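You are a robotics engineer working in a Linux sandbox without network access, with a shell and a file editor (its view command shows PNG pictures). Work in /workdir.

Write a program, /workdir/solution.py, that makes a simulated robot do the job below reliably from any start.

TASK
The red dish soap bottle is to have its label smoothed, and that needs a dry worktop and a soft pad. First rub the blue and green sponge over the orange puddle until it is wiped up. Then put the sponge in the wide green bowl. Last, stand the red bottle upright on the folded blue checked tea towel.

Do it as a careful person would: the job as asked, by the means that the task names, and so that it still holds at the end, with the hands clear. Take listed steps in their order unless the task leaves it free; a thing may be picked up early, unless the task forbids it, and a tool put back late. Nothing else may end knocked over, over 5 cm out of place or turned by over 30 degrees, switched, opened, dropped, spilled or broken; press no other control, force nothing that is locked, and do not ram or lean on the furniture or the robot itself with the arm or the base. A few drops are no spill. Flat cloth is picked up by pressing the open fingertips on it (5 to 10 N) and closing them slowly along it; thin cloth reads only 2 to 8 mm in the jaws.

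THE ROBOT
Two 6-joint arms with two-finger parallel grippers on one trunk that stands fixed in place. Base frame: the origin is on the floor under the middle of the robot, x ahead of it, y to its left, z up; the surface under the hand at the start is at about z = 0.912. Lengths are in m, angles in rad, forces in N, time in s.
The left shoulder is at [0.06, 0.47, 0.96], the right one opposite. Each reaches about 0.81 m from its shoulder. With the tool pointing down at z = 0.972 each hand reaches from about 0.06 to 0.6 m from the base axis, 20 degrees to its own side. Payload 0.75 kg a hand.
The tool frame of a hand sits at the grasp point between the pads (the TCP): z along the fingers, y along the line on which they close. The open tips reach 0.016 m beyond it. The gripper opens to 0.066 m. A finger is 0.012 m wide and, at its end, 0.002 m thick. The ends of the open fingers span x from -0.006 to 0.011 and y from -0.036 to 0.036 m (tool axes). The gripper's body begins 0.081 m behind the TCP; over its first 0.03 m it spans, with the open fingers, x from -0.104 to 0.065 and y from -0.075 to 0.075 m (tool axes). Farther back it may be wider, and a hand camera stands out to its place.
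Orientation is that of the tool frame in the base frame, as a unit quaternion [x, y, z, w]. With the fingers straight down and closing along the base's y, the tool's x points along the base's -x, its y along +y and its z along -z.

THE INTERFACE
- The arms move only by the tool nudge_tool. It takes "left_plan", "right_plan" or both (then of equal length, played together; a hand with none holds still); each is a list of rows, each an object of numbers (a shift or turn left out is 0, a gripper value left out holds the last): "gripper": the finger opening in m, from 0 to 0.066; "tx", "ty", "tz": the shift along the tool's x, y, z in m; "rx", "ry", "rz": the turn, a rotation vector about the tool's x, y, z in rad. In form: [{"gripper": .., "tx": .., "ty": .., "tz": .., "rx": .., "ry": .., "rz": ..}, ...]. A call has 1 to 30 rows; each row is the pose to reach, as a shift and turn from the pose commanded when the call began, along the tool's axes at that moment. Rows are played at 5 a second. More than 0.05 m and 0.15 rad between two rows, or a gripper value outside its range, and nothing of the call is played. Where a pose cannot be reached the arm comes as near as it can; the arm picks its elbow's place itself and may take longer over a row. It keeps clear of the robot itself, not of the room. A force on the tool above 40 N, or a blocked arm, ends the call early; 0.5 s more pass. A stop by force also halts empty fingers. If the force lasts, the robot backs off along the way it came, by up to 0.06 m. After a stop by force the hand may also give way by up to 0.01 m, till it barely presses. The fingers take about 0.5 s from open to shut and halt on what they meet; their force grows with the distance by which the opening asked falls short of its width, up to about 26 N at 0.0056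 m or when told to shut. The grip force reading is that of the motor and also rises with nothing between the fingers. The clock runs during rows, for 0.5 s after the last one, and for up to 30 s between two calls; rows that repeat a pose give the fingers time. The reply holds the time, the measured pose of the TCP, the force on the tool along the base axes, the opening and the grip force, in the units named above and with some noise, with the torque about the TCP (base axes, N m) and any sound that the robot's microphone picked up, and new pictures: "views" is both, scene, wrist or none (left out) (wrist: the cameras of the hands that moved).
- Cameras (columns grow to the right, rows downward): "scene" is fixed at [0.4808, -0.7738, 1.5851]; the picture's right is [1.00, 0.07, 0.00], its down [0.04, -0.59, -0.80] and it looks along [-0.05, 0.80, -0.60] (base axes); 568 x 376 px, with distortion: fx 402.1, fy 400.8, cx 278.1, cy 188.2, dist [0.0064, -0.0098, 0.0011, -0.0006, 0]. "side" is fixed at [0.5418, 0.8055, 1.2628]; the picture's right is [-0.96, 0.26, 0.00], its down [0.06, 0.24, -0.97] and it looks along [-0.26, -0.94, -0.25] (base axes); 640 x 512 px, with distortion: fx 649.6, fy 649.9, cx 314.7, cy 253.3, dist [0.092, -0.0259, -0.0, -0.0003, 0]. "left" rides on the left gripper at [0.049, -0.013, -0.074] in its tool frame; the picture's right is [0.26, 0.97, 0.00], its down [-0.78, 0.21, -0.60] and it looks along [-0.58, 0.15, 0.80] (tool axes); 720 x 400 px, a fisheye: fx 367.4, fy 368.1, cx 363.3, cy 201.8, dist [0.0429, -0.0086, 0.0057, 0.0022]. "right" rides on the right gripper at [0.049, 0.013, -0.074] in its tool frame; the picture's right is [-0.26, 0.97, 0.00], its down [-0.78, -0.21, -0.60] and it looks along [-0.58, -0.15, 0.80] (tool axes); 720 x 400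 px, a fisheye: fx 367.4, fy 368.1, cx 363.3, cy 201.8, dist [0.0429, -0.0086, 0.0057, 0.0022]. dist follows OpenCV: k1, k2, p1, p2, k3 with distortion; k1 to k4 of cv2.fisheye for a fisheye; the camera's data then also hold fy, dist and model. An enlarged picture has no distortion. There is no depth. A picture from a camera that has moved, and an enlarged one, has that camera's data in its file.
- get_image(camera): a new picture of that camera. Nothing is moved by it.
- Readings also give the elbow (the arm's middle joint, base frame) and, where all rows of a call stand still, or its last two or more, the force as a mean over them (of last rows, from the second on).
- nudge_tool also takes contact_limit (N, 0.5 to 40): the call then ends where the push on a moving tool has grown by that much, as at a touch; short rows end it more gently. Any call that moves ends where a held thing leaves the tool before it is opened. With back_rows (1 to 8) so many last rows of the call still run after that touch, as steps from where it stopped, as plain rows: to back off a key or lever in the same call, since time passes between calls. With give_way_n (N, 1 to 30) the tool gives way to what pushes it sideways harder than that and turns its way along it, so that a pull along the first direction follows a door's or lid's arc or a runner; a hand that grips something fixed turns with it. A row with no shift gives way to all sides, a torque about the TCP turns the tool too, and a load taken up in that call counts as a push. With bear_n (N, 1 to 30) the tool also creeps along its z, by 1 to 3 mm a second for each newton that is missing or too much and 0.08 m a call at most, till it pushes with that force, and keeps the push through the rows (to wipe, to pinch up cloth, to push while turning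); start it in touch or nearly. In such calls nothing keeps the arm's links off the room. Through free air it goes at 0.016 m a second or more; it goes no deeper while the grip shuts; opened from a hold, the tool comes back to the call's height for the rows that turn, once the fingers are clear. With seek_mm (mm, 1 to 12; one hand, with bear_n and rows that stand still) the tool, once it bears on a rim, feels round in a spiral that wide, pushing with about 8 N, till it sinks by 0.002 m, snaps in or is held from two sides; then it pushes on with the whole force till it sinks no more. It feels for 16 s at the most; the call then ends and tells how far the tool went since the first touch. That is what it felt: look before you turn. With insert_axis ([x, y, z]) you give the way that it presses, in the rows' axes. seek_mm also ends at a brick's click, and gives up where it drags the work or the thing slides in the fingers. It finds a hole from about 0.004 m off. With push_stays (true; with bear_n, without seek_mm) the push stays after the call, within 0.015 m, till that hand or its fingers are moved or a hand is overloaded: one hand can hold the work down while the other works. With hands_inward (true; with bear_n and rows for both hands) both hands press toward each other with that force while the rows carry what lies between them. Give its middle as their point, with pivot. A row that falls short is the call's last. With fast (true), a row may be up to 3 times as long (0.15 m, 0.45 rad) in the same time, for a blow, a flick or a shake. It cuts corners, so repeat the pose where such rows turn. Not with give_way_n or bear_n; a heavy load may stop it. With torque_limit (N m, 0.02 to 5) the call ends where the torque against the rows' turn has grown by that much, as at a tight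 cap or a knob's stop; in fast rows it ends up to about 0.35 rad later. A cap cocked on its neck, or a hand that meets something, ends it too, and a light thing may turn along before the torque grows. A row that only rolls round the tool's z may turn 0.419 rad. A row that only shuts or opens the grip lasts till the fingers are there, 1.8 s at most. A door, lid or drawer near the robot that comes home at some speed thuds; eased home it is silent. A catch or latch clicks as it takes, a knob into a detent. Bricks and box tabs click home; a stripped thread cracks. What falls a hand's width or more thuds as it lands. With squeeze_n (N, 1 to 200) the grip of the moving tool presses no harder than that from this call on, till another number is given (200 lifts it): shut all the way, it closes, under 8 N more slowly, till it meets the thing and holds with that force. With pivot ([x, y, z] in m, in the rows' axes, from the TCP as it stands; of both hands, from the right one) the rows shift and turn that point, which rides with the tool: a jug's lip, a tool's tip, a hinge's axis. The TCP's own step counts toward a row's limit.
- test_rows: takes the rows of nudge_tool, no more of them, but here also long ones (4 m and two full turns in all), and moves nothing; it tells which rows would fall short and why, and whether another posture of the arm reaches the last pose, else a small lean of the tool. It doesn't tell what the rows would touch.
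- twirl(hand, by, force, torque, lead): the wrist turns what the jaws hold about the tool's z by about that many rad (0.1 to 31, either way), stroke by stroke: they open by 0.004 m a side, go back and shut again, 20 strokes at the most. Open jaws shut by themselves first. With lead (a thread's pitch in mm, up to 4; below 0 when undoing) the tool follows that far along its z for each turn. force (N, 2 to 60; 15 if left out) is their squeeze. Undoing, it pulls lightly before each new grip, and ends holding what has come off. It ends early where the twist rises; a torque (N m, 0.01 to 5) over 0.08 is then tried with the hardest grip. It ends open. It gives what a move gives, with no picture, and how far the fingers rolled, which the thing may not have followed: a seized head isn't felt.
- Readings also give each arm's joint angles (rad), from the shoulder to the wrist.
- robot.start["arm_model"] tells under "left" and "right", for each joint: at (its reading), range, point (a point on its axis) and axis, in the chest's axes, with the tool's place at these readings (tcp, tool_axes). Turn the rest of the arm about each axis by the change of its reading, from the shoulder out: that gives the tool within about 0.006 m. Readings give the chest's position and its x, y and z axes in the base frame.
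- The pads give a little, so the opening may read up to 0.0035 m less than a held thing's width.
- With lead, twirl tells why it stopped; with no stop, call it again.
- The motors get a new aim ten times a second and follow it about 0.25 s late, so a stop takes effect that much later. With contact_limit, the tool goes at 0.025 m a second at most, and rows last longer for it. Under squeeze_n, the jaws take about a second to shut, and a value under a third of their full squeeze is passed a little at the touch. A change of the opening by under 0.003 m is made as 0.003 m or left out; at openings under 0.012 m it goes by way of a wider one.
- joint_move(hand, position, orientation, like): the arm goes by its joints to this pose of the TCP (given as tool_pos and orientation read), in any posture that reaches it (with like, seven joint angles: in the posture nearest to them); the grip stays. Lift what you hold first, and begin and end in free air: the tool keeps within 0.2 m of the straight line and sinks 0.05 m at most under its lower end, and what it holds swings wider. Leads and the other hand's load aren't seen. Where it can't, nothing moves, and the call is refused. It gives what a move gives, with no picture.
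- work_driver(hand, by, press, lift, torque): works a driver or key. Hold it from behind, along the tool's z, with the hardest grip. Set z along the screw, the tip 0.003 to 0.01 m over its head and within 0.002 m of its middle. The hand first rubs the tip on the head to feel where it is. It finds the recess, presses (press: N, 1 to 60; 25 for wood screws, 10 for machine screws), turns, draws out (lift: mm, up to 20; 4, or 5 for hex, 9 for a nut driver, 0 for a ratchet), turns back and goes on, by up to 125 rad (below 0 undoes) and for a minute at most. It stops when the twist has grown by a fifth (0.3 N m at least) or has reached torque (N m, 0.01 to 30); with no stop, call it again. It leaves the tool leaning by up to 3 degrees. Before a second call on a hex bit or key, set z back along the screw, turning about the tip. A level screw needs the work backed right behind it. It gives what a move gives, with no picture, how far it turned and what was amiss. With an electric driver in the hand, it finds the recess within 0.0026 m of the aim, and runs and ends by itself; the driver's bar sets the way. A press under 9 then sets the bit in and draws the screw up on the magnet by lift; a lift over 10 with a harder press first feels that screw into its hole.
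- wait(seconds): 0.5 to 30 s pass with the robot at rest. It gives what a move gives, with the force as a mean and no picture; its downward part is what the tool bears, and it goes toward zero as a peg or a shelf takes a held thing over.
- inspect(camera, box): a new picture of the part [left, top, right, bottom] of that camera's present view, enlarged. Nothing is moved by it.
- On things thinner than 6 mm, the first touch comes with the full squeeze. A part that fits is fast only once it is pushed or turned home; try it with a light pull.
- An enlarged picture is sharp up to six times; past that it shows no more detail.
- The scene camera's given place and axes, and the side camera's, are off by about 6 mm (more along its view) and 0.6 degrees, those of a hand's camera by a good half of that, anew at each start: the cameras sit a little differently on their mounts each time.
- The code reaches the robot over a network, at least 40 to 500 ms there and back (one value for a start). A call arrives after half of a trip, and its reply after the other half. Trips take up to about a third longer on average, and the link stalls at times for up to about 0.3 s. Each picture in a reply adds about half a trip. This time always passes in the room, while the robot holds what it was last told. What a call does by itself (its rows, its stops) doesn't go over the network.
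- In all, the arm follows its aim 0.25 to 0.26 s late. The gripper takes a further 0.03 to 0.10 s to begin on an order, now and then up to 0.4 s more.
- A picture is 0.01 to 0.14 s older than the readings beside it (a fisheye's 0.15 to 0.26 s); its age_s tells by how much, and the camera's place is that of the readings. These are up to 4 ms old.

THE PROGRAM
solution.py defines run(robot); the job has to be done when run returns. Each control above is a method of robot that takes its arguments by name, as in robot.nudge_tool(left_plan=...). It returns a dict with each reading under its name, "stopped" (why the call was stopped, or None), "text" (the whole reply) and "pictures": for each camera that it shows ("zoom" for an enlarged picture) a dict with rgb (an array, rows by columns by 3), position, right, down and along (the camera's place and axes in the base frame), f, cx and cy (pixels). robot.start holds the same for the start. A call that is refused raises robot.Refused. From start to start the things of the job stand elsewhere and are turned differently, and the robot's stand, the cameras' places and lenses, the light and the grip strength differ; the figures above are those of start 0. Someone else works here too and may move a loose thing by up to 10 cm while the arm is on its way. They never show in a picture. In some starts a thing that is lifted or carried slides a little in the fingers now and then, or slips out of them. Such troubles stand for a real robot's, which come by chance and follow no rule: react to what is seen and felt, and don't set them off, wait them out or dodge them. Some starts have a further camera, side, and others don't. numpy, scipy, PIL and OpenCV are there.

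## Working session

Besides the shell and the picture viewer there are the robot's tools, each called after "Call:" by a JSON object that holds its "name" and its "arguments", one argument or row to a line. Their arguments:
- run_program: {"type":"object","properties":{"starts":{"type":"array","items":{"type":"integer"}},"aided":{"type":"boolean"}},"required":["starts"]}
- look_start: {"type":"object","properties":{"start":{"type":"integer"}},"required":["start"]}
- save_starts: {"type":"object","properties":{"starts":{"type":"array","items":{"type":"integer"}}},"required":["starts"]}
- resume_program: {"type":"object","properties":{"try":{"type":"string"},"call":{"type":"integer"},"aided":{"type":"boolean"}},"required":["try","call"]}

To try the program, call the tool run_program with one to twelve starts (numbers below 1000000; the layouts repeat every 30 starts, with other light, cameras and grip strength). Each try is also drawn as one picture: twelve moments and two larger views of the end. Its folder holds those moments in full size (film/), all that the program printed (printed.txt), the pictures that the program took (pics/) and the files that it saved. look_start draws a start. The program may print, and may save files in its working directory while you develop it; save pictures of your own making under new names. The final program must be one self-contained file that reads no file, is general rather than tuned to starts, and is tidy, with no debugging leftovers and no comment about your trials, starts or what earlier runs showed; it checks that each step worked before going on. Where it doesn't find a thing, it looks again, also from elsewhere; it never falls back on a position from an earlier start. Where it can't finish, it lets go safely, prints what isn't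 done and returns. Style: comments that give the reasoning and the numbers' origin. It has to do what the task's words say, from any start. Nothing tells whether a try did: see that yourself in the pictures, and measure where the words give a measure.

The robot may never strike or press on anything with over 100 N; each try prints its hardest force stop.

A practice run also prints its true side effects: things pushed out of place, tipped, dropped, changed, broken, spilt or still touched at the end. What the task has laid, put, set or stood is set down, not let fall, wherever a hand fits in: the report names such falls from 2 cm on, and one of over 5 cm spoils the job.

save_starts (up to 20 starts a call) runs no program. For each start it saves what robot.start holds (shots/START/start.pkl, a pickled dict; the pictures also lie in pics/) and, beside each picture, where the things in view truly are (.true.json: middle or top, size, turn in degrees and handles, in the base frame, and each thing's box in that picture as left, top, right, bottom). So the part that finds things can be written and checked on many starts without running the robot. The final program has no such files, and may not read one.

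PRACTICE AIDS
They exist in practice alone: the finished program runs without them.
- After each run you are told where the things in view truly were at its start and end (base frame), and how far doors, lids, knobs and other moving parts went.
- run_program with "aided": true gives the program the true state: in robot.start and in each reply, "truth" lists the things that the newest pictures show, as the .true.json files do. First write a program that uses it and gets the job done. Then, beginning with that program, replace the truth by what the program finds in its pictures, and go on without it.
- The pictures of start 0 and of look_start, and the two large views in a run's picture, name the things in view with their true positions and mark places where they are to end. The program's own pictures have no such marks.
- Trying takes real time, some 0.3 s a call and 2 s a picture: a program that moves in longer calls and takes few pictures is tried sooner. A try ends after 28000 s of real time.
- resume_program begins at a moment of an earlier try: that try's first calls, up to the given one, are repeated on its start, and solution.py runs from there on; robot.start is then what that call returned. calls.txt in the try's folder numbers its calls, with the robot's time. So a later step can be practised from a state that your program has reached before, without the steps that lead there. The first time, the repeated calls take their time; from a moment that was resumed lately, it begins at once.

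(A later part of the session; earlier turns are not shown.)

```bash
cd /workdir && sed -n 400,900p dev/src/d_task.py
```

```text
            offsets = abs((dirt[:, None] - free[None]) @ frame)[..., :2] / [SPONGE_L / 2, SPONGE_W / 2]
            cost = np.maximum(offsets.max(axis=2).min(axis=1) - 0.3, 0).mean() + 0.02 * abs(swing)
            if best is None or cost < best[0]:
                best = cost, frame, axes, free
            if cost < 0.02:
                break
        if best is None:
            raise Setback("there is no room to wipe")
        _, frame, axes, free = best
        local = (dirt - middle) @ frame
        low, high = local.min(axis=0)[:2], local.max(axis=0)[:2]
        corners = []
        for way in (0, 1):
            # Strokes overshoot by 1.5 cm; lanes are less than half the sponge's width apart.
            lanes = np.linspace(low[1 - way], high[1 - way], int(np.ceil((high - low)[1 - way] / 0.025)) + 1)
            ends = [low[way] - 0.015, high[way] + 0.015]
            for k, lane in enumerate(lanes):
                corners += [np.roll([end, lane], way) for end in (ends[::-1] if k % 2 else ends)]
        path = np.vstack([np.linspace(a, b, int(np.linalg.norm(b - a) / 0.015) + 2)[:-1] for a, b in zip(corners, corners[1:])] + corners[-1:])
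        path = at_height(middle, height) + path @ frame[:, :2].T
        # Points that come too near the bottle or the bowl give way to the nearest free ones.
        distances = np.linalg.norm(path[:, None] - free[None], axis=2)
        print('lanes', np.degrees(bearing(frame[:, 0])), best[0], len(path), distances.min(axis=1).max())  #D
        return axes, np.where(distances.min(axis=1, keepdims=True) > 0.0055, free[distances.argmin(axis=1)], path)

    def rub(self, dirt, depth):
        """Rub with the hand `depth` m under the height at which the sponge just lies on the worktop.

        The foam is the spring: pressing by force would sink it till the fingertips scrape.
        """
        arm = self.right
        axes, path = self.wiping_lanes(dirt, self.sponge_height - depth)
        self.travel(arm, at_height(path[0], self.sponge_height + self.SPONGE_LIFT), axes, step=0.02, within=0.008)
        self.move(arm, path[0], axes, step=0.007)
        self.drive(arm, arm.through([(point, axes) for point in path[1:]], 0.02), hold=2)
        self.view('left'); self.view('right')  #D
        self.move(arm, at_height(arm.position, self.sponge_height + self.SPONGE_LIFT), axes, step=0.01, within=0.006)

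    def dirt_left(self, warmth):
        """The worktop points at the puddle's place that are warmer in colour than the rest."""
        arm = self.right
        heading = arm.heading_to(self.puddle.place)
        aside = at_height(self.puddle.place, self.sponge_height + self.SPONGE_LIFT) - 0.13 * level(heading)
        self.travel(arm, aside, tool_axes(heading, self.sponge_tilt), step=0.02, within=0.008)
        steps = np.arange(-0.1, 0.101, 0.002)
        points = self.puddle.place + box(steps, steps, [0.0])
        beyond = beyond_hull(hull_of(self.puddle.points[:, :2]), points[:, :2])
        seen, dirty = np.zeros(len(points), bool), np.zeros(len(points), bool)

        def blurred(values):
            """Over 14 mm, which evens out the worktop's speckle."""
            return cv2.blur(values.reshape(len(steps), -1).astype(np.float32), (7, 7)).ravel()

        for swing in (0.0, -0.3, 0.3):
            self.stand_back(self.left, swing)
            for camera in self.fixed + ["left"]:
                view = self.view(camera)
                clear = view.sees(points)
                for body in (self.bottle.put(BOTTLE_BODY), self.bowl.put(BOWL_BODY), arm.put(self.load)):
                    clear &= ~view.covers(body, points, 0.012)
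                warm = view.read(view.warmth, view.project(points)[None])[0]
                if (clear & (beyond > 0.015)).sum() < 500:
                    continue
                warm = blurred((warm - np.median(warm[clear & (beyond > 0.015)])) * clear)
                # Rubbing smears the puddle by up to 2 cm.
                seen, dirty = seen | clear, dirty | (clear & (beyond < 0.02) & (warm > warmth))
                print('dirt', camera, clear[beyond < 0].mean(), warm[beyond < 0.02].max()); show('dirt', view, [self.puddle.points])  #D
            if seen[beyond < 0].mean() > 0.97:
                break
        # What no camera could see counts as still wet.
        return points[dirty | (~seen & (beyond < -0.005))]

    def wipe(self):
        if self.held != "sponge":
            self.pick_sponge()
        dirt = self.puddle.points
        # Each round presses harder; the fingertips' corners start 10 mm up. A faint tint that
        # outlasts several rounds is no liquid but light thrown back by the bottle.
        for depth, warmth in ((0.003, 0.07), (0.005, 0.09), (0.007, 0.13), (0.008, 0.2)):
            self.locate_bottle()
            self.locate_bowl()
            self.rub(dirt, depth)
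            dirt = self.dirt_left(warmth)
            if not len(dirt):
                return
        raise Setback("some of the puddle is still there")

    def sponge_in_bowl(self):
        """Whether the sponge's blue sides show in the bowl's well."""
        steps = np.arange(-0.06, 0.061, 0.002)
        points = at_height(self.bowl.place, 0.025) + box(steps, steps, [0.0])
        for camera in self.fixed + list(self.arms):
            view = self.view(camera)
            blue = view.read(view.blue, view.project(points)[None])[0] * view.sees(points)
            print('blue in bowl', camera, blue.sum() * 0.002 ** 2); show('inbowl', view, [points])  #D
            # A fifth of the sponge's short side.
            if blue.sum() * 0.002 ** 2 > 0.2 * SPONGE_W * SPONGE_H:
                return True
        return False

    def bowl_pose(self, lift):
        """The hand's pose with the sponge `lift` m over the bowl's floor, as central as it reaches."""
        arm = self.right
        heading = arm.heading_to(self.bowl.place)
        for short, more in sorted(itertools.product(np.arange(0, 0.041, 0.005), np.radians(np.arange(0, 21, 2))),
                                  key=lambda option: option[0] / 0.005 + option[1] / np.radians(3)):
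            position = at_height(self.bowl.place, self.sponge_height + BOWL_FLOOR) - short * level(heading)
            axes = tool_axes(heading, self.sponge_tilt + more)
            if arm.reaches(position + 0.03 * UP, axes):
                return position + lift * UP, axes
        raise Setback("the bowl is out of reach")

    def stow_sponge(self):
        arm = self.right
        self.locate_bowl()
        if self.held != "sponge":
            if self.sponge_in_bowl():
                return
            self.pick_sponge()
        self.locate_bottle()
        # The sponge passes the rim with 1.5 cm to spare, and rises only just before it.
        over = BOWL_H - BOWL_FLOOR + 0.015
        for _ in range(3):
            aimed = self.bowl
            position, axes = self.bowl_pose(over)
            way = level(arm.heading_to(position))
            if apart(arm.position, aimed.place) > BOWL_R:
                before = at_height(aimed.place, self.sponge_height + self.SPONGE_LIFT) - (BOWL_R + 0.075) * way
                self.travel(arm, before, axes, step=0.02)
                self.locate_bowl()
                if apart(aimed.place, self.bowl.place) > 0.015:
                    continue
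                self.move(arm, np.r_[before[:2], position[2]], axes, step=0.015, within=0.006)
            self.move(arm, position - 0.04 * way, axes, step=0.015)
            self.locate_bowl()
            if apart(aimed.place, self.bowl.place) < 0.015:
                break
        self.view('right')  #D
        self.move(arm, *self.bowl_pose(0.02), step=0.012, within=0.008)
        self.view('right')  #D
        self.put_down_sponge(BOWL_FLOOR)
        self.stand_back(arm)
        self.locate_bowl()
        if not self.sponge_in_bowl():
            raise Setback("the sponge isn't in the bowl")

    # ----- The bottle --------------------------------------------------------------------------
    def carry_costs(self, arm, starts, goals):
        """For each start and goal, what it costs the arm to carry the bottle so: 1, and the risks."""
        ends = starts[:, None] - arm.shoulder, goals[None] - arm.shoulder
        r0, r1 = (np.hypot(end[..., 0], end[..., 1]) for end in ends)
        a0, a1 = (np.arctan2(end[..., 1], end[..., 0]) for end in ends)
        inward = r1 < r0 - Plan.CELL
        bowl = self.bowl.place - arm.shoulder
        gaps = np.array([np.hypot(radius * np.cos(angle) - bowl[0], radius * np.sin(angle) - bowl[1]) - BOWL_R - BOTTLE[0, 1]
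                         for radius, angle in ((r0 + share * (r1 - r0), a0 + share * (a1 - a0)) for share in np.linspace(0, 1, 7))])
        # What is to spare of the reach, of the shoulder's strength, and of the room beside the
        # bowl (1 cm, unless it stood nearer). The last 3.5 cm of each cost up to half a carry more.
        spare = np.array([self.CAP_REACH - np.maximum(r0, r1), np.where(inward, self.strong - r0, 1.0),
                          gaps.min(axis=0) - np.minimum(0.01, gaps[0] - 0.002)])
        cost = 1 + np.linalg.norm(ends[1] - ends[0], axis=2) + 0.5 * np.maximum(1 - spare / 0.035, 0).sum(axis=0)
        return np.where((spare.min(axis=0) < 0) | (r1 < self.CAP_NEAREST), np.inf, cost)

    def plan_carry(self, arms, start, towel):
        """Which of the arms takes the bottle, and whither: to the towel's middle, or on its way.

        Far out, an arm can swing the bottle round and push it farther, but not draw it in. The
        shoulders are so far apart that one arm's swing brings it nearer to the other's.
        """
        # Between bottle, towel, puddle and bowl there is worktop, and nothing else on it. The
        # foot has to stand wholly on the towel or wholly beside it, with 2.5 cm for errors.
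        corners = np.array([start, towel.place, self.puddle.place, self.bowl.place])[:, :2]
        grid = box(Plan.X[::2], Plan.Y[::2], [TABLE])
        depth = towel_depth(towel, grid) / (BOTTLE[0, 1] + 0.025)
        places = np.vstack([towel.place, grid[(depth > 1) | (depth < -1) & (beyond_hull(hull_of(corners), grid[:, :2]) < 0.015)]])
        onward = np.minimum(*(self.carry_costs(arm, places, places) for arm in self.arms.values()))
        remaining = np.r_[0.0, np.full(len(places) - 1, np.inf)]
        for _ in range(3):
            remaining = np.minimum(remaining, (onward + remaining).min(axis=1))
        totals = np.vstack([self.carry_costs(arm, at_height(start, 0)[None], places) + remaining for arm in arms])
        if not np.isfinite(totals.min()):
            raise Setback("the bottle can't be brought to the towel")
        which, place = np.unravel_index(totals.argmin(), totals.shape)
        print('plan', arms[which].side, start[:2], '->', places[place][:2], f'{totals.min():.2f} r {apart(start, arms[which].shoulder):.3f} -> {apart(places[place], arms[which].shoulder):.3f}') if hasattr(self, 'robot') else 0  #D
        return arms[which], places[place]

    def cap_pose(self, arm, bottle, back):
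        """The hand's pose `back` m short of the cap, square to the bottle."""
        cap = bottle.put(self.CAP_HOLD * UP)
        radius, heading = arm.polar(cap)
        back = min(back, radius - self.LEVEL_NEAREST)
        # The cap is taken 3 mm deeper than the TCP, well clear of the fingers' ends.
        return cap + (0.003 - back) * level(heading), from_vector([*bottle.lean, 0.0]) @ tool_axes(heading, self.CAP_TILT)

    def sight_cap(self, arm, bottle, search=False):
        """The bottle by the hand's camera, starting from where it is thought to be."""
        view = self.view(arm.side, past_bottle=False)
        guesses = [bottle, find_bottle(view, np.linspace(-0.02, 0.02, 5)) if search else None]
        # With its posture, the hand's error changes by up to 6 degrees: 2 cm at the cap.
        shifts = sorted(box([-0.012, 0, 0.012], np.linspace(-0.024, 0.024, 5), [0]), key=np.linalg.norm)[1:]
        guesses += [Thing(bottle.place + arm.axes @ shift, bottle.yaw, lean=bottle.lean) for shift in shifts]
        best = None
        for guess in filter(None, guesses):
            found = refine_bottle(view, guess)
            best = found if best is None or found.fit > best.fit else best
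            if best.fit > 0.65:
                break
        tell('cap', best); show('bottle', view, [best.put(p) for p in BOTTLE_PIECES])  #D
        if best.fit < 0.45 or apart(best.put(CAP_LOW * UP), self.bottle.place) > 0.06:
            raise Setback("the bottle isn't where it was")
        return best

    def pick_bottle(self, arm):
        """Take the bottle by its cap: that is round, and the bottle hangs upright from it."""
        position, _ = self.cap_pose(arm, self.bottle, 0.15)
        self.travel(arm, position, tool_axes(arm.heading_to(position), self.STEEP))
        bottle = self.sight_cap(arm, self.bottle, search=True)
        arm.swing(*self.cap_pose(arm, bottle, 0.13))
        for back in (0.09, 0.04, 0.0, 0.0, 0.0, 0.0, 0.0):
            self.move(arm, *self.cap_pose(arm, bottle, back), step=0.015)
            bottle = self.sight_cap(arm, bottle)
            position, axes = self.cap_pose(arm, bottle, back)
            miss = position - arm.position
            print(f'   back {back} miss {(miss @ axes * 1000).round(1)}')  #D
            if back == 0 and max(abs(miss @ axes[:, :2])) < 0.002 and np.linalg.norm(miss) < 0.005:
                break
        arm.grip(0.0)
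        if not self.on_cap(arm):
            raise Setback("the fingers missed the cap")
        # A level hand's reading is up to 3 cm off. The way is planned in the cameras' terms, so
        # the difference is noted, from a new look if the arm leaves the view free.
        seen = find_bottle(self.view(self.fixed[0], past_bottle=False))
        tell('gripped', seen)  #D
        if seen and seen.fit > 0.45 and apart(seen.place, arm.position) < 0.05:
            self.bottle = seen
        self.cap_error = arm.polar(arm.position) - arm.polar(self.bottle.place)
        print('cap error', self.cap_error)  #D
        self.holder, self.held = arm, "bottle"
        self.load = (bottle.put(BOTTLE_BODY) - arm.position) @ arm.axes
        self.cap_height, self.cap_axes = arm.position[2] - TABLE, turn("z", -arm.heading_to(arm.position)) @ arm.axes

    @staticmethod
    def on_cap(arm):
        """On the cap the opening reads 26.5 mm; on the nozzle above it, 11 mm less."""
        return 1.5 * CAP_R < arm.opening < 2.2 * CAP_R

    def held_at(self, arm):
        """The held bottle's distance and heading from the shoulder, as the fixed cameras would see it."""
        return arm.polar(arm.position) - self.cap_error

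    def haul(self, arm, radius, heading, lift):
        """Take the bottle along an arc round the shoulder, on which no joint has to turn back."""
        start = np.r_[self.held_at(arm), arm.position[2] - TABLE]
        end = np.array([radius, heading, self.cap_height + lift])
        # Rows of 14 mm along the worktop, or 7 mm up or down.
        count = 1 + int(np.linalg.norm((end - start) * [1, radius, 2]) / 0.014)
        poses = []
        for radius, heading, height in np.linspace(start, end, count + 1)[1:] + np.r_[self.cap_error, 0.0]:
            position, axes = at_height(arm.shoulder + radius * level(heading), height), turn("z", heading) @ self.cap_axes
            poses.append((arm.by_elbow(position, axes) if start[0] > self.strong else position, axes))
        self.drive(arm, poses, hold=2)

    def carry_bottle(self, arm, goal):
        """Lift the bottle and carry it in short legs, after each of which height and grip are checked."""
        start, end = self.held_at(arm), arm.polar(goal)
        arm.band = arm.LADEN
        self.drive(arm, [(arm.position, arm.axes)], hold=1)
        if end[0] < start[0] - 0.01 and arm.position[2] < TABLE + self.cap_height + 0.01:
            # Rising at this slant is the shoulder's work alone, and so shows whether it is up to it.
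            start[0] -= 0.35 * self.BOTTLE_LIFT
        for point in np.linspace(start, end, 2 + int(np.linalg.norm((end - start) * [1, start[0]]) / 0.07)):
            for _ in range(3):
                self.haul(arm, *point, self.BOTTLE_LIFT)
                if not self.on_cap(arm):
                    raise Setback("the bottle has slid in the fingers")
                sag = TABLE + self.cap_height + self.BOTTLE_LIFT - arm.position[2]
                if abs(sag) < 0.005:
                    break
            if sag > 0.01:
                self.strong = min(self.strong, self.held_at(arm)[0] - 0.015)
                raise Setback("the arm can't bear the bottle so far out")

    def put_down_bottle(self, arm):
        """Lower the bottle till the hand bears on it with 5 N, and let go."""
        # Caught by its nozzle, it hangs that much lower, if it doesn't stand already.
        standing = TABLE + self.cap_height + (0.0 if self.on_cap(arm) else BOTTLE_H - CAP_HIGH)
        if arm.position[2] > standing + 0.016:
            self.haul(arm, *self.held_at(arm), standing + 0.013 - TABLE - self.cap_height)
        for _ in range(3):
            before = arm.position[2]
            self.drive(arm, [(arm.position, arm.axes)], hold=9, bear_n=5, insert_axis=(-UP @ arm.axes).tolist())
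            if arm.position[2] < standing + TOWEL_H + 0.005 or before - arm.position[2] < 0.003:
                break
        self.bottle = Thing(at_height(arm.position, 0))
        self.release(arm)

    def stand_bottle(self):
        for _ in range(6):
            self.locate_bottle()
            towel = self.locate_towel()
            # So near the middle, the foot is 2.5 cm or more from any edge.
            if apart(self.bottle.place, towel.place) < TOWEL_W / 2 - BOTTLE[0, 1] - 0.025:
                return
            self.locate_bowl()
            arm, _ = self.plan_carry([self.left, self.right], self.bottle.place, towel)
            self.pick_bottle(arm)
            place = self.bottle.place
            for _ in range(3):
                _, place = self.plan_carry([arm], place, towel)
                self.carry_bottle(arm, place)
                # The towel may have been moved meanwhile.
                aimed, towel = towel, self.locate_towel()
                if apart(aimed.place, towel.place) < 0.035:
                    break
            self.put_down_bottle(arm)
            self.stand_back(arm)
        raise Setback("the bottle doesn't stand on the towel")


def run(robot):
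    job = Job(robot)
    steps = [("finding the puddle", job.survey), ("wiping up the puddle", job.wipe),
             ("putting the sponge in the bowl", job.stow_sponge), ("standing the bottle on the towel", job.stand_bottle)]
    for k, (name, step) in enumerate(steps):
        print('=====', name)  #D
        try:
            job.attempt(step)
        except Setback as error:
            try:
                job.recover()
            except (Setback, robot.Refused) as further:
                print(f"The hands couldn't be cleared: {further}.")
            print(f"Not done ({error}): " + "; ".join(left for left, _ in steps[max(k, 1):]) + ".")
            return
    print("Done: the puddle is wiped up, the sponge is in the bowl, and the bottle stands on the towel.")
```

Call:
{"name": "run_program", "arguments": {
  "starts": [45,46,49,50,55,56,57,58,101,132,163,194],
  "aided": true
}}

```text
start 45: the program ran to its end; ended at 179 s after 114 calls; force stops 0; side effects: none; picture: runs/023_start45/film.png
truly, at the start (base frame, m): block sponge middle [0.341, -0.272, 0.928]; pasta bowl middle [0.6, -0.2, 0.934], turned -90.0 degrees; dish soap squeeze bottle middle [0.591, -0.001, 1.024], turned 16.0 degrees; tea towel middle [0.468, 0.25, 0.915], its own corners [[0.343, 0.092, 0.913], [0.348, 0.093, 0.915], [0.347, 0.1, 0.916], [0.347, 0.105, 0.918]], 26% lying open; dishwasher program dial middle [0.285, -0.395, 0.795], turned to 0.0 degrees (shut 0.0, open 240.0); tumbler middle [0.44, -0.54, 0.958], turned -90.0 degrees
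truly, at the end (base frame, m): block sponge middle [0.599, -0.202, 0.937]; pasta bowl middle [0.6, -0.2, 0.934], turned -90.0 degrees; dish soap squeeze bottle middle [0.482, 0.248, 1.027], turned 47.0 degrees; tea towel middle [0.468, 0.25, 0.915], its own corners [[0.343, 0.092, 0.913], [0.348, 0.093, 0.915], [0.347, 0.1, 0.916], [0.347, 0.105, 0.918]], 26% lying open; dishwasher program dial middle [0.285, -0.395, 0.795], turned to 0.0 degrees (shut 0.0, open 240.0); tumbler middle [0.44, -0.54, 0.958], turned -90.0 degrees
truly, parts that move: dishwasher program dial turns from 0 (shut) to 240 (open) degrees: 0 at the start, 0 to 0 on the way, 0 at the end; top left unit drawer slides from 0 (shut) to 600 (open) mm: 0 at the start, 0 to 0 on the way, 0 at the end; second left unit drawer slides from 0 (shut) to 600 (open) mm: 0 at the start, 0 to 0 on the way, 0 at the end; dial turns from 0 (shut) to 355 (open) degrees: 0 at the start, 0 to 0 on the way, 0 at the end
Done: the puddle is wiped up, the sponge is in the bowl, and the bottle stands on the towel.

start 46: the program ran to its end; ended at 221 s after 139 calls; force stops 0; side effects: none; picture: runs/023_start46/film.png
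truly, at the start (base frame, m): block sponge middle [0.324, -0.193, 0.928]; pasta bowl middle [0.6, -0.2, 0.934], turned -90.0 degrees; dish soap squeeze bottle middle [0.527, -0.031, 1.024], turned 84.0 degrees; tea towel middle [0.468, 0.25, 0.915], its own corners [[0.343, 0.092, 0.913], [0.348, 0.093, 0.915], [0.347, 0.1, 0.916], [0.347, 0.105, 0.918]], 26% lying open; dishwasher program dial middle [0.285, -0.395, 0.795], turned to 0.0 degrees (shut 0.0, open 240.0); tumbler middle [0.44, -0.54, 0.958], turned -90.0 degrees
truly, at the end (base frame, m): block sponge middle [0.606, -0.213, 0.94]; pasta bowl middle [0.6, -0.2, 0.934], turned -90.0 degrees; dish soap squeeze bottle middle [0.475, 0.245, 1.027], turned 103.0 degrees; tea towel middle [0.468, 0.25, 0.915], its own corners [[0.343, 0.092, 0.913], [0.348, 0.093, 0.915], [0.347, 0.1, 0.916], [0.347, 0.105, 0.918]], 26% lying open; dishwasher program dial middle [0.285, -0.395, 0.795], turned to 0.0 degrees (shut 0.0, open 240.0); tumbler middle [0.44, -0.54, 0.958], turned -90.0 degrees
truly, parts that move: dishwasher program dial turns from 0 (shut) to 240 (open) degrees: 0 at the start, 0 to 0 on the way, 0 at the end; top left unit drawer slides from 0 (shut) to 600 (open) mm: 0 at the start, 0 to 0 on the way, 0 at the end; second left unit drawer slides from 0 (shut) to 600 (open) mm: 0 at the start, 0 to 0 on the way, 0 at the end; dial turns from 0 (shut) to 355 (open) degrees: 0 at the start, 0 to 0 on the way, 0 at the end
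Setback: the sponge isn't where it was.
Done: the puddle is wiped up, the sponge is in the bowl, and the bottle stands on the towel.

start 49: the program ran to its end; ended at 147 s after 102 calls; force stops 0; side effects: none; picture: runs/023_start49/film.png
truly, at the start (base frame, m): block sponge middle [0.348, -0.195, 0.928]; pasta bowl middle [0.55, -0.15, 0.934], turned -90.0 degrees; dish soap squeeze bottle middle [0.491, 0.084, 1.024], turned -81.0 degrees; tea towel middle [0.418, 0.3, 0.915], its own corners [[0.293, 0.142, 0.913], [0.298, 0.143, 0.915], [0.297, 0.15, 0.916], [0.297, 0.155, 0.918]], 26% lying open
truly, at the end (base frame, m): block sponge middle [0.555, -0.152, 0.938]; pasta bowl middle [0.55, -0.15, 0.934], turned -90.0 degrees; dish soap squeeze bottle middle [0.427, 0.299, 1.027], turned -64.0 degrees; tea towel middle [0.418, 0.3, 0.915], its own corners [[0.293, 0.142, 0.913], [0.298, 0.143, 0.915], [0.297, 0.15, 0.916], [0.297, 0.155, 0.918]], 26% lying open; tumbler middle [0.39, -0.49, 0.958], turned -90.0 degrees; dishwasher program dial middle [0.235, -0.345, 0.795], turned to 0.0 degrees (shut 0.0, open 240.0)
truly, parts that move: top left unit drawer slides from 0 (shut) to 600 (open) mm: 0 at the start, 0 to 0 on the way, 0 at the end; second left unit drawer slides from 0 (shut) to 600 (open) mm: 0 at the start, 0 to 0 on the way, 0 at the end; dial turns from 0 (shut) to 355 (open) degrees: 0 at the start, 0 to 0 on the way, 0 at the end; dishwasher program dial turns from 0 (shut) to 240 (open) degrees: 0 at the start, 0 to 0 on the way, 0 at the end
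Done: the puddle is wiped up, the sponge is in the bowl, and the bottle stands on the towel.

start 50: the program ran to its end; ended at 161 s after 114 calls; force stops 0; side effects: none; picture: runs/023_start50/film.png
truly, at the start (base frame, m): block sponge middle [0.368, -0.282, 0.928]; pasta bowl middle [0.6, -0.2, 0.934], turned -90.0 degrees; dish soap squeeze bottle middle [0.553, -0.02, 1.024], turned 177.0 degrees; tea towel middle [0.468, 0.25, 0.915], its own corners [[0.343, 0.092, 0.913], [0.348, 0.093, 0.915], [0.347, 0.1, 0.916], [0.347, 0.105, 0.918]], 26% lying open; dishwasher program dial middle [0.285, -0.395, 0.795], turned to 0.0 degrees (shut 0.0, open 240.0)
truly, at the end (base frame, m): block sponge middle [0.611, -0.2, 0.941]; pasta bowl middle [0.6, -0.2, 0.934], turned -90.0 degrees; dish soap squeeze bottle middle [0.477, 0.244, 1.027], turned -162.0 degrees; tea towel middle [0.468, 0.25, 0.915], its own corners [[0.343, 0.092, 0.913], [0.348, 0.093, 0.915], [0.347, 0.1, 0.916], [0.347, 0.105, 0.918]], 26% lying open; dishwasher program dial middle [0.285, -0.395, 0.795], turned to 0.0 degrees (shut 0.0, open 240.0); tumbler middle [0.44, -0.54, 0.958], turned -90.0 degrees
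truly, parts that move: dishwasher program dial turns from 0 (shut) to 240 (open) degrees: 0 at the start, 0 to 0 on the way, 0 at the end; top left unit drawer slides from 0 (shut) to 600 (open) mm: 0 at the start, 0 to 0 on the way, 0 at the end; second left unit drawer slides from 0 (shut) to 600 (open) mm: 0 at the start, 0 to 0 on the way, 0 at the end; dial turns from 0 (shut) to 355 (open) degrees: 0 at the start, 0 to 0 on the way, 0 at the end
Done: the puddle is wiped up, the sponge is in the bowl, and the bottle stands on the towel.

start 55: the program ran to its end; ended at 198 s after 116 calls; force stops 0; side effects: none; picture: runs/023_start55/film.png
truly, at the start (base frame, m): block sponge middle [0.305, -0.231, 0.928]; pasta bowl middle [0.6, -0.2, 0.934], turned -90.0 degrees; dish soap squeeze bottle middle [0.58, -0.024, 1.024], turned 134.0 degrees; tea towel middle [0.468, 0.25, 0.915], its own corners [[0.343, 0.092, 0.913], [0.348, 0.093, 0.915], [0.347, 0.1, 0.916], [0.347, 0.105, 0.918]], 26% lying open; tumbler middle [0.44, -0.54, 0.958], turned -90.0 degrees
truly, at the end (base frame, m): block sponge middle [0.601, -0.207, 0.938]; pasta bowl middle [0.6, -0.2, 0.934], turned -90.0 degrees; dish soap squeeze bottle middle [0.473, 0.232, 1.027], turned 163.0 degrees; tea towel middle [0.468, 0.25, 0.915], its own corners [[0.343, 0.092, 0.913], [0.348, 0.093, 0.915], [0.347, 0.1, 0.916], [0.347, 0.105, 0.918]], 26% lying open; dishwasher program dial middle [0.285, -0.395, 0.795], turned to 0.0 degrees (shut 0.0, open 240.0); tumbler middle [0.44, -0.54, 0.958], turned -90.0 degrees
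truly, parts that move: top left unit drawer slides from 0 (shut) to 600 (open) mm: 0 at the start, 0 to 0 on the way, 0 at the end; dishwasher power button slides from 0 (shut) to 2 (open) mm: -0 at the start, -0 to -0 on the way, -0 at the end; dishwasher program dial turns from 0 (shut) to 240 (open) degrees: 0 at the start, 0 to 0 on the way, 0 at the end; second left unit drawer slides from 0 (shut) to 600 (open) mm: 0 at the start, 0 to 0 on the way, 0 at the end; dial turns from 0 (shut) to 355 (open) degrees: 0 at the start, 0 to 0 on the way, 0 at the end
Done: the puddle is wiped up, the sponge is in the bowl, and the bottle stands on the towel.

start 56: the program ran to its end; ended at 141 s after 93 calls; force stops 0; side effects: none; picture: runs/023_start56/film.png
truly, at the start (base frame, m): block sponge middle [0.346, -0.314, 0.928]; pasta bowl middle [0.55, -0.2, 0.934], turned -90.0 degrees; dish soap squeeze bottle middle [0.472, 0.013, 1.024], turned 107.0 degrees; tea towel middle [0.418, 0.25, 0.915], its own corners [[0.293, 0.092, 0.913], [0.298, 0.093, 0.915], [0.297, 0.1, 0.916], [0.297, 0.105, 0.918]], 26% lying open; top left unit drawer middle [0.506, 0.17, 0.776], slid to 0.0 (shut 0.0, open 0.6)
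truly, at the end (base frame, m): block sponge middle [0.55, -0.201, 0.937]; pasta bowl middle [0.55, -0.2, 0.934], turned -90.0 degrees; dish soap squeeze bottle middle [0.426, 0.244, 1.027], turned 123.0 degrees; tea towel middle [0.418, 0.25, 0.915], its own corners [[0.293, 0.092, 0.913], [0.298, 0.093, 0.915], [0.297, 0.1, 0.916], [0.297, 0.105, 0.918]], 26% lying open; dishwasher program dial middle [0.235, -0.395, 0.795], turned to 0.0 degrees (shut 0.0, open 240.0); tumbler middle [0.39, -0.54, 0.958], turned -90.0 degrees
truly, parts that move: top left unit drawer slides from 0 (shut) to 600 (open) mm: 0 at the start, 0 to 0 on the way, 0 at the end; second left unit drawer slides from 0 (shut) to 600 (open) mm: 0 at the start, 0 to 0 on the way, 0 at the end; dial turns from 0 (shut) to 355 (open) degrees: 0 at the start, 0 to 0 on the way, 0 at the end; dishwasher program dial turns from 0 (shut) to 240 (open) degrees: 0 at the start, 0 to 0 on the way, 0 at the end
Done: the puddle is wiped up, the sponge is in the bowl, and the bottle stands on the towel.

start 57: the program ran to its end; ended at 144 s after 90 calls; force stops 0; side effects: none; picture: runs/023_start57/film.png
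truly, at the start (base frame, m): block sponge middle [0.355, -0.308, 0.928]; pasta bowl middle [0.6, -0.2, 0.934], turned -90.0 degrees; dish soap squeeze bottle middle [0.519, 0.007, 1.024], turned -171.0 degrees; tea towel middle [0.468, 0.25, 0.915], its own corners [[0.343, 0.092, 0.913], [0.348, 0.093, 0.915], [0.347, 0.1, 0.916], [0.347, 0.105, 0.918]], 26% lying open; tumbler middle [0.44, -0.54, 0.958], turned -90.0 degrees
truly, at the end (base frame, m): block sponge middle [0.602, -0.201, 0.937]; pasta bowl middle [0.6, -0.2, 0.934], turned -90.0 degrees; dish soap squeeze bottle middle [0.484, 0.249, 1.027], turned -154.0 degrees; tea towel middle [0.468, 0.25, 0.915], its own corners [[0.343, 0.092, 0.913], [0.348, 0.093, 0.915], [0.347, 0.1, 0.916], [0.347, 0.105, 0.918]], 26% lying open; dishwasher program dial middle [0.285, -0.395, 0.795], turned to 0.0 degrees (shut 0.0, open 240.0); tumbler middle [0.44, -0.54, 0.958], turned -90.0 degrees
truly, parts that move: top left unit drawer slides from 0 (shut) to 600 (open) mm: 0 at the start, 0 to 0 on the way, 0 at the end; second left unit drawer slides from 0 (shut) to 600 (open) mm: 0 at the start, 0 to 0 on the way, 0 at the end; dial turns from 0 (shut) to 355 (open) degrees: 0 at the start, 0 to 0 on the way, 0 at the end; dishwasher program dial turns from 0 (shut) to 240 (open) degrees: 0 at the start, 0 to 0 on the way, 0 at the end
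Done: the puddle is wiped up, the sponge is in the bowl, and the bottle stands on the towel.

start 58: the program ran to its end; ended at 184 s after 95 calls; force stops 0; side effects: none; picture: runs/023_start58/film.png
truly, at the start (base frame, m): block sponge middle [0.375, -0.267, 0.928]; pasta bowl middle [0.55, -0.2, 0.934], turned -90.0 degrees; dish soap squeeze bottle middle [0.493, -0.02, 1.024], turned -155.0 degrees; tea towel middle [0.418, 0.25, 0.915], its own corners [[0.293, 0.092, 0.913], [0.298, 0.093, 0.915], [0.297, 0.1, 0.916], [0.297, 0.105, 0.918]], 26% lying open; top left unit drawer middle [0.506, 0.17, 0.776], slid to 0.0 (shut 0.0, open 0.6)
truly, at the end (base frame, m): block sponge middle [0.549, -0.2, 0.937]; pasta bowl middle [0.55, -0.2, 0.934], turned -90.0 degrees; dish soap squeeze bottle middle [0.419, 0.25, 1.027], turned -138.0 degrees; tea towel middle [0.418, 0.25, 0.915], its own corners [[0.293, 0.092, 0.913], [0.298, 0.093, 0.915], [0.297, 0.1, 0.916], [0.297, 0.105, 0.918]], 26% lying open; dishwasher program dial middle [0.235, -0.395, 0.795], turned to 0.0 degrees (shut 0.0, open 240.0); tumbler middle [0.39, -0.54, 0.958], turned -90.0 degrees
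truly, parts that move: top left unit drawer slides from 0 (shut) to 600 (open) mm: 0 at the start, 0 to 0 on the way, 0 at the end; second left unit drawer slides from 0 (shut) to 600 (open) mm: 0 at the start, 0 to 0 on the way, 0 at the end; dial turns from 0 (shut) to 355 (open) degrees: 0 at the start, 0 to 0 on the way, 0 at the end; dishwasher program dial turns from 0 (shut) to 240 (open) degrees: 0 at the start, 0 to 0 on the way, 0 at the end
Done: the puddle is wiped up, the sponge is in the bowl, and the bottle stands on the towel.

start 101: the program ran to its end; ended at 216 s after 146 calls; force stops 0; side effects: none; picture: runs/023_start101/film.png
truly, at the start (base frame, m): block sponge middle [0.355, -0.325, 0.928]; pasta bowl middle [0.65, -0.25, 0.934], turned -90.0 degrees; dish soap squeeze bottle middle [0.604, -0.078, 1.024], turned 165.0 degrees; tea towel middle [0.518, 0.2, 0.915], its own corners [[0.393, 0.042, 0.913], [0.398, 0.043, 0.915], [0.397, 0.05, 0.916], [0.397, 0.055, 0.918]], 26% lying open; dishwasher program dial middle [0.335, -0.445, 0.795], turned to 0.0 degrees (shut 0.0, open 240.0)
truly, at the end (base frame, m): block sponge middle [0.657, -0.259, 0.94]; pasta bowl middle [0.65, -0.25, 0.934], turned -90.0 degrees; dish soap squeeze bottle middle [0.524, 0.196, 1.027], turned -171.0 degrees; tea towel middle [0.518, 0.2, 0.915], its own corners [[0.393, 0.042, 0.913], [0.398, 0.043, 0.915], [0.397, 0.05, 0.916], [0.397, 0.055, 0.918]], 26% lying open; dishwasher program dial middle [0.335, -0.445, 0.795], turned to 0.0 degrees (shut 0.0, open 240.0); tumbler middle [0.49, -0.59, 0.958], turned -90.0 degrees
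truly, parts that move: dishwasher program dial turns from 0 (shut) to 240 (open) degrees: 0 at the start, 0 to 0 on the way, 0 at the end; top left unit drawer slides from 0 (shut) to 600 (open) mm: 0 at the start, 0 to 0 on the way, 0 at the end; dishwasher power button slides from 0 (shut) to 2 (open) mm: -0 at the start, -0 to -0 on the way, -0 at the end; dishwasher start button slides from 0 (shut) to 2 (open) mm: -0 at the start, -0 to -0 on the way, -0 at the end; second left unit drawer slides from 0 (shut) to 600 (open) mm: 0 at the start, 0 to 0 on the way, 0 at the end; dial turns from 0 (shut) to 355 (open) degrees: 0 at the start, 0 to 0 on the way, 0 at the end
Setback: the bottle has slid in the fingers.
Done: the puddle is wiped up, the sponge is in the bowl, and the bottle stands on the towel.

start 132: the program ran to its end; ended at 156 s after 111 calls; force stops 0; side effects: none; picture: runs/023_start132/film.png
truly, at the start (base frame, m): block sponge middle [0.332, -0.173, 0.928]; pasta bowl middle [0.6, -0.2, 0.934], turned -90.0 degrees; dish soap squeeze bottle middle [0.554, 0.042, 1.024], turned -16.0 degrees; tea towel middle [0.468, 0.25, 0.915], its own corners [[0.343, 0.092, 0.913], [0.348, 0.093, 0.915], [0.347, 0.1, 0.916], [0.347, 0.105, 0.918]], 26% lying open
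truly, at the end (base frame, m): block sponge middle [0.602, -0.207, 0.938]; pasta bowl middle [0.6, -0.2, 0.934], turned -90.0 degrees; dish soap squeeze bottle middle [0.466, 0.239, 1.027], turned -5.0 degrees; tea towel middle [0.468, 0.25, 0.915], its own corners [[0.343, 0.092, 0.913], [0.348, 0.093, 0.915], [0.347, 0.1, 0.916], [0.347, 0.105, 0.918]], 26% lying open; dishwasher program dial middle [0.285, -0.395, 0.795], turned to 0.0 degrees (shut 0.0, open 240.0); tumbler middle [0.44, -0.54, 0.958], turned -90.0 degrees
truly, parts that move: dishwasher program dial turns from 0 (shut) to 240 (open) degrees: 0 at the start, 0 to 0 on the way, 0 at the end; top left unit drawer slides from 0 (shut) to 600 (open) mm: 0 at the start, 0 to 0 on the way, 0 at the end; dishwasher power button slides from 0 (shut) to 2 (open) mm: -0 at the start, -0 to -0 on the way, -0 at the end; second left unit drawer slides from 0 (shut) to 600 (open) mm: 0 at the start, 0 to 0 on the way, 0 at the end; dial turns from 0 (shut) to 355 (open) degrees: 0 at the start, 0 to 0 on the way, 0 at the end
Setback: the bottle slipped out of the fingers.
Done: the puddle is wiped up, the sponge is in the bowl, and the bottle stands on the towel.

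start 163: the program ran to its end; ended at 216 s after 200 calls; force stops 0; side effects: spare soap tipped; picture: runs/023_start163/film.png
truly, at the start (base frame, m): block sponge middle [0.32, -0.2, 0.928]; pasta bowl middle [0.6, -0.2, 0.934], turned -90.0 degrees; dish soap squeeze bottle middle [0.59, -0.007, 1.024], turned -167.0 degrees; tea towel middle [0.468, 0.25, 0.915], its own corners [[0.343, 0.092, 0.913], [0.348, 0.093, 0.915], [0.347, 0.1, 0.916], [0.347, 0.105, 0.918]], 26% lying open; tumbler middle [0.44, -0.54, 0.958], turned -90.0 degrees
truly, at the end (base frame, m): block sponge middle [0.602, -0.206, 0.937]; pasta bowl middle [0.6, -0.2, 0.934], turned -90.0 degrees; dish soap squeeze bottle middle [0.535, 0.142, 0.939], turned -155.0 degrees; tea towel middle [0.468, 0.25, 0.915], its own corners [[0.343, 0.092, 0.913], [0.348, 0.093, 0.915], [0.347, 0.1, 0.916], [0.348, 0.105, 0.918]], 26% lying open; dishwasher program dial middle [0.285, -0.395, 0.795], turned to 0.0 degrees (shut 0.0, open 240.0); tumbler middle [0.44, -0.54, 0.958], turned -90.0 degrees
truly, parts that move: top left unit drawer slides from 0 (shut) to 600 (open) mm: 0 at the start, 0 to 0 on the way, 0 at the end; dishwasher power button slides from 0 (shut) to 2 (open) mm: -0 at the start, -0 to -0 on the way, -0 at the end; dishwasher program dial turns from 0 (shut) to 240 (open) degrees: 0 at the start, 0 to 0 on the way, 0 at the end; second left unit drawer slides from 0 (shut) to 600 (open) mm: 0 at the start, 0 to 0 on the way, 0 at the end; dial turns from 0 (shut) to 355 (open) degrees: 0 at the start, 0 to 0 on the way, 0 at the end
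Setback: the bottle slipped out of the fingers.
Setback: the bottle is nowhere to be seen.
Setback: the bottle is nowhere to be seen.
Setback: the bottle is nowhere to be seen.
Setback: the bottle is nowhere to be seen.
Setback: the bottle is nowhere to be seen.
Not done (6 attempts failed): standing the bottle on the towel.

start 194: the program ran to its end; ended at 171 s after 112 calls; force stops 0; side effects: none; picture: runs/023_start194/film.png
truly, at the start (base frame, m): block sponge middle [0.412, -0.336, 0.928]; pasta bowl middle [0.6, -0.2, 0.934], turned -90.0 degrees; dish soap squeeze bottle middle [0.531, -0.03, 1.024], turned 100.0 degrees; tea towel middle [0.468, 0.25, 0.915], its own corners [[0.343, 0.092, 0.913], [0.348, 0.093, 0.915], [0.347, 0.1, 0.916], [0.347, 0.105, 0.918]], 26% lying open; tumbler middle [0.44, -0.54, 0.958], turned -90.0 degrees
truly, at the end (base frame, m): block sponge middle [0.603, -0.198, 0.937]; pasta bowl middle [0.6, -0.2, 0.934], turned -90.0 degrees; dish soap squeeze bottle middle [0.473, 0.246, 1.028], turned 122.0 degrees; tea towel middle [0.468, 0.25, 0.915], its own corners [[0.343, 0.092, 0.913], [0.348, 0.093, 0.915], [0.347, 0.1, 0.916], [0.347, 0.105, 0.918]], 26% lying open; dishwasher program dial middle [0.285, -0.395, 0.795], turned to 0.0 degrees (shut 0.0, open 240.0); tumbler middle [0.44, -0.54, 0.958], turned -90.0 degrees
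truly, parts that move: top left unit drawer slides from 0 (shut) to 600 (open) mm: 0 at the start, 0 to 0 on the way, 0 at the end; second left unit drawer slides from 0 (shut) to 600 (open) mm: 0 at the start, 0 to 0 on the way, 0 at the end; dial turns from 0 (shut) to 355 (open) degrees: 0 at the start, 0 to 0 on the way, 0 at the end; dishwasher program dial turns from 0 (shut) to 240 (open) degrees: 0 at the start, 0 to 0 on the way, 0 at the end
Done: the puddle is wiped up, the sponge is in the bowl, and the bottle stands on the towel.
```

View /workdir/runs/023_start163/film.png

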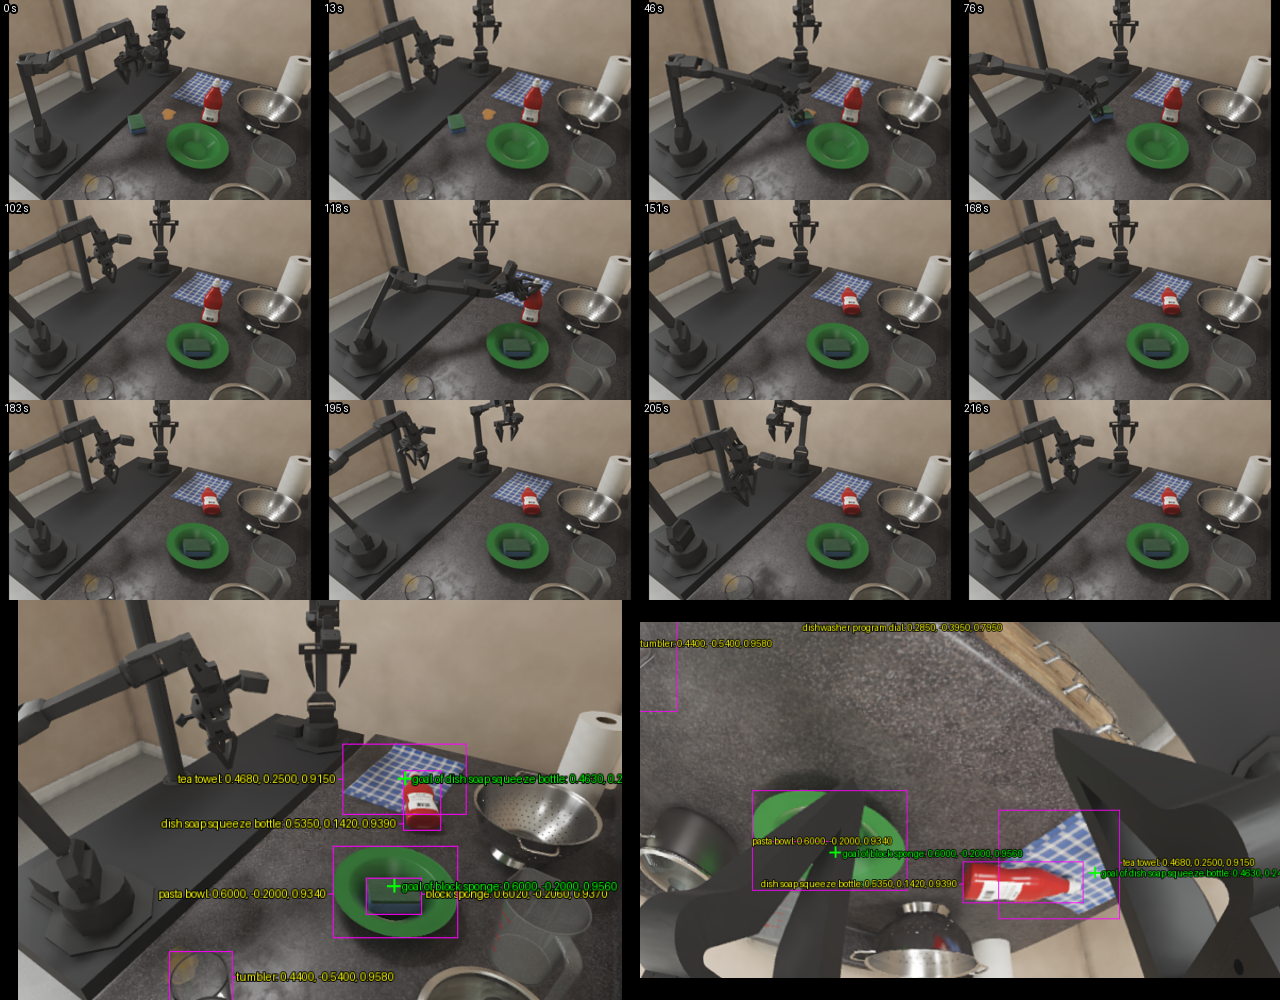

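```bash
cd /workdir && cat dev/log.sh; dev/log.sh 023_163 "standing the" | grep -v JOINTS | cut -c1-230 | head -60; ls runs/023_start163/film runs/023_start163 | head -70
```

```text
#!/bin/bash
# log.sh RUN_START [from-pattern] [to-pattern]: compact log (Q=1 keeps joint angles)
f=$(ls -d /workdir/runs/${1%_*}_start${1#*_})/log.txt
q='s/ q \[[^]]*\]//'; [ -n "$Q" ] && q='s/xxxx//'
grep -v 'stops so far\|^JOINTS\|^TEXT' $f | sed -n "/${2:-.}/,/${3:-NEVERMATCH}/p" | sed -E 's/ +/ /g; s/\[ /[/g; s/ \]/]/g; s/ rot \[[^]]*\]//; '"$q"'; s/; the commanded pose is now the measured one//; s/ \(the readings are from after the stop\)//; s/ \((right|left) hand\)//; s/the force on the tool passed its limit/FORCE/; s/ yaw 0.0 lean \[0. 0.\]//; s/ lean \[0. 0.\]//' | cut -c1-${W:-200}
===== standing the bottle on the towel
bottle by scene [0.5863 -0.0168 0.912] yaw 11.8 fit 0.76
towel by scene [0.47 0.248 0.912] yaw 88.0 fit 0.55
bowl by scene [0.5975 -0.2091 0.912] fit 1.00
plan right [0.5863 -0.0168] -> [0.422 0.156] 2.41 r 0.695 -> 0.723
 [106.6 r] p [0.4733 -0.1141 1.1104] err [-1.6 -1.4 -4.1] F [-10.5, -8.5, -3.5] w 0.0655 g 0.2 
cap [0.5898 -0.0106 0.9056] yaw 10.4 lean [0.3 1.3] fit 0.87
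 [108.9 r] p [0.4989 -0.0944 1.1042] err [1. -0.1 -3.8] F [1.8, -0.1, 6.6] w 0.0655 g 0.0 {'swing': 1}
 [110.5 r] p [0.5298 -0.0676 1.0969] err [1.5 0.7 -11.1] F [-10.5, -10.7, -2.3] w 0.0655 g 0.2 
cap [0.5937 -0.0052 0.9076] yaw 14.5 lean [0.9 1.3] fit 0.73
 back 0.09 miss [-13. 0.8 4.]
 [112.5 r] p [0.5704 -0.032 1.11] err [0.2 0.3 -0.] F [-12.7, -12.0, -1.8] w 0.0655 g 0.0 
cap [0.5931 -0.0039 0.9084] yaw 12.3 lean [1.2 0.8] fit 0.77
 back 0.04 miss [-0.8 1.3 -2.1]
 [114.3 r] p [0.5985 -0.0062 1.1098] err [0.2 0.1 -1.] F [-14.7, -14.0, -2.1] w 0.0655 g 0.0 
cap [0.5958 -0.0026 0.9092] yaw 5.6 lean [1.6 0.] fit 0.61
 back 0.0 miss [-1.8 0.1 -0.3]
 [117.5 r] p [0.5982 -0.0052 1.1101] err [-0.3 1. 0.3] F [-4.1, -5.5, 3.4] w 0.0266 g 22.0 
gripped [0.587 -0.0194 0.912] yaw 22.6 fit 0.53
cap error [0.0177 0.005]
plan right [0.587 -0.0194] -> [0.422 0.156] 2.45 r 0.693 -> 0.723
 [119.3 r] p [0.5984 -0.0052 1.1101] err [0.2 0. 0.] F [3.3, 1.7, -6.0] w 0.0266 g 22.0 
 [121.3 r] p [0.6013 -0.0002 1.1341] err [-1. 1.5 -4.] F [-9.5, -8.7, -11.3] w 0.0266 g 21.8 
 [123.6 r] p [0.5634 0.0414 1.146] err [1.3 -2.6 7.9] F [-1.8, -3.7, -0.9] w 0.0 g 17.3 stopped in row 6: the held thing left the tool 
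Setback: the bottle slipped out of the fingers.
 [125.8 r] p [0.5635 0.0414 1.1465] err [0.1 0. 0.5] F [-1.7, -2.2, 0.1] w 0.0655 g 0.1 
 [128.6 r] p [0.4954 -0.0297 1.1484] err [2.1 0.2 -8.1] F [12.7, 12.5, 0.2] w 0.0655 g 0.0 
 [130.7 r] p [0.4947 -0.0282 1.169] err [-0.7 1.5 -9.4] F [-14.7, -13.5, -12.2] w 0.0655 g 0.0 {'swing': 1}
 [134.1 r] p [0.2532 -0.2363 1.1558] err [2.5 2.1 -6.2] F [7.9, 9.8, 8.0] w 0.0655 g 0.1 
bottle by scene None
bottle by side None
bottle by left None
bottle by right None
bottle by scene None
bottle by side None
bottle by left None
bottle by right None
 [137.4 l] p [0.0967 0.1689 1.159] err [0.6 -3.3 -3.] F [0.2, 11.7, -12.5] w 0.0661 g 0.1 
 [139.4 r] p [0.3329 -0.3454 1.164] err [0.5 -1. 2.] F [-8.4, -3.5, -10.3] w 0.0655 g 0.0 
bottle by scene None
bottle by side None
bottle by left None
bottle by right None
 [142.8 l] p [0.3156 0.3156 1.1589] err [-0.1 2.4 -3.1] F [-11.0, 6.1, -9.6] w 0.0661 g 0.0 
 [145.7 r] p [0.1291 -0.1792 1.1592] err [-1.9 -0.7 -2.8] F [-0.8, -10.1, -8.4] w 0.0655 g 0.0 
bottle by scene None
bottle by side None
bottle by left None
bottle by right None
Setback: the bottle is nowhere to be seen.
 [148.4 l] p [0.2239 0.2156 1.1626] err [1.8 -1.9 0.6] F [-5.7, 11.4, -11.9] w 0.0661 g 0.1 
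 [150.4 r] p [0.2516 -0.2375 1.1613] err [0.9 0.9 -0.7] F [-6.7, -6.7, -9.5] w 0.0655 g 0.2 
bottle by scene None
bottle by side None
bottle by left None
bottle by right None
bottle by scene None
bottle by side None
bottle by left None
bottle by right None
runs/023_start163:
calls.txt
dbg_01_puddle.jpg
dbg_02_sponge.jpg
dbg_03_sponge.jpg
dbg_04_sponge.jpg
dbg_05_sponge.jpg
dbg_06_dirt.jpg
dbg_07_dirt.jpg
dbg_08_dirt.jpg
dbg_09_inbowl.jpg
dbg_10_bottle.jpg
dbg_11_bottle.jpg
dbg_12_bottle.jpg
dbg_13_bottle.jpg
film
film.png
log.txt
pics
printed.txt
solution.py

runs/023_start163/film:
00_0s.png
01_13s.png
02_46s.png
03_76s.png
04_102s.png
05_118s.png
06_151s.png
07_168s.png
08_183s.png
09_195s.png
10_205s.png
11_216s.png
```

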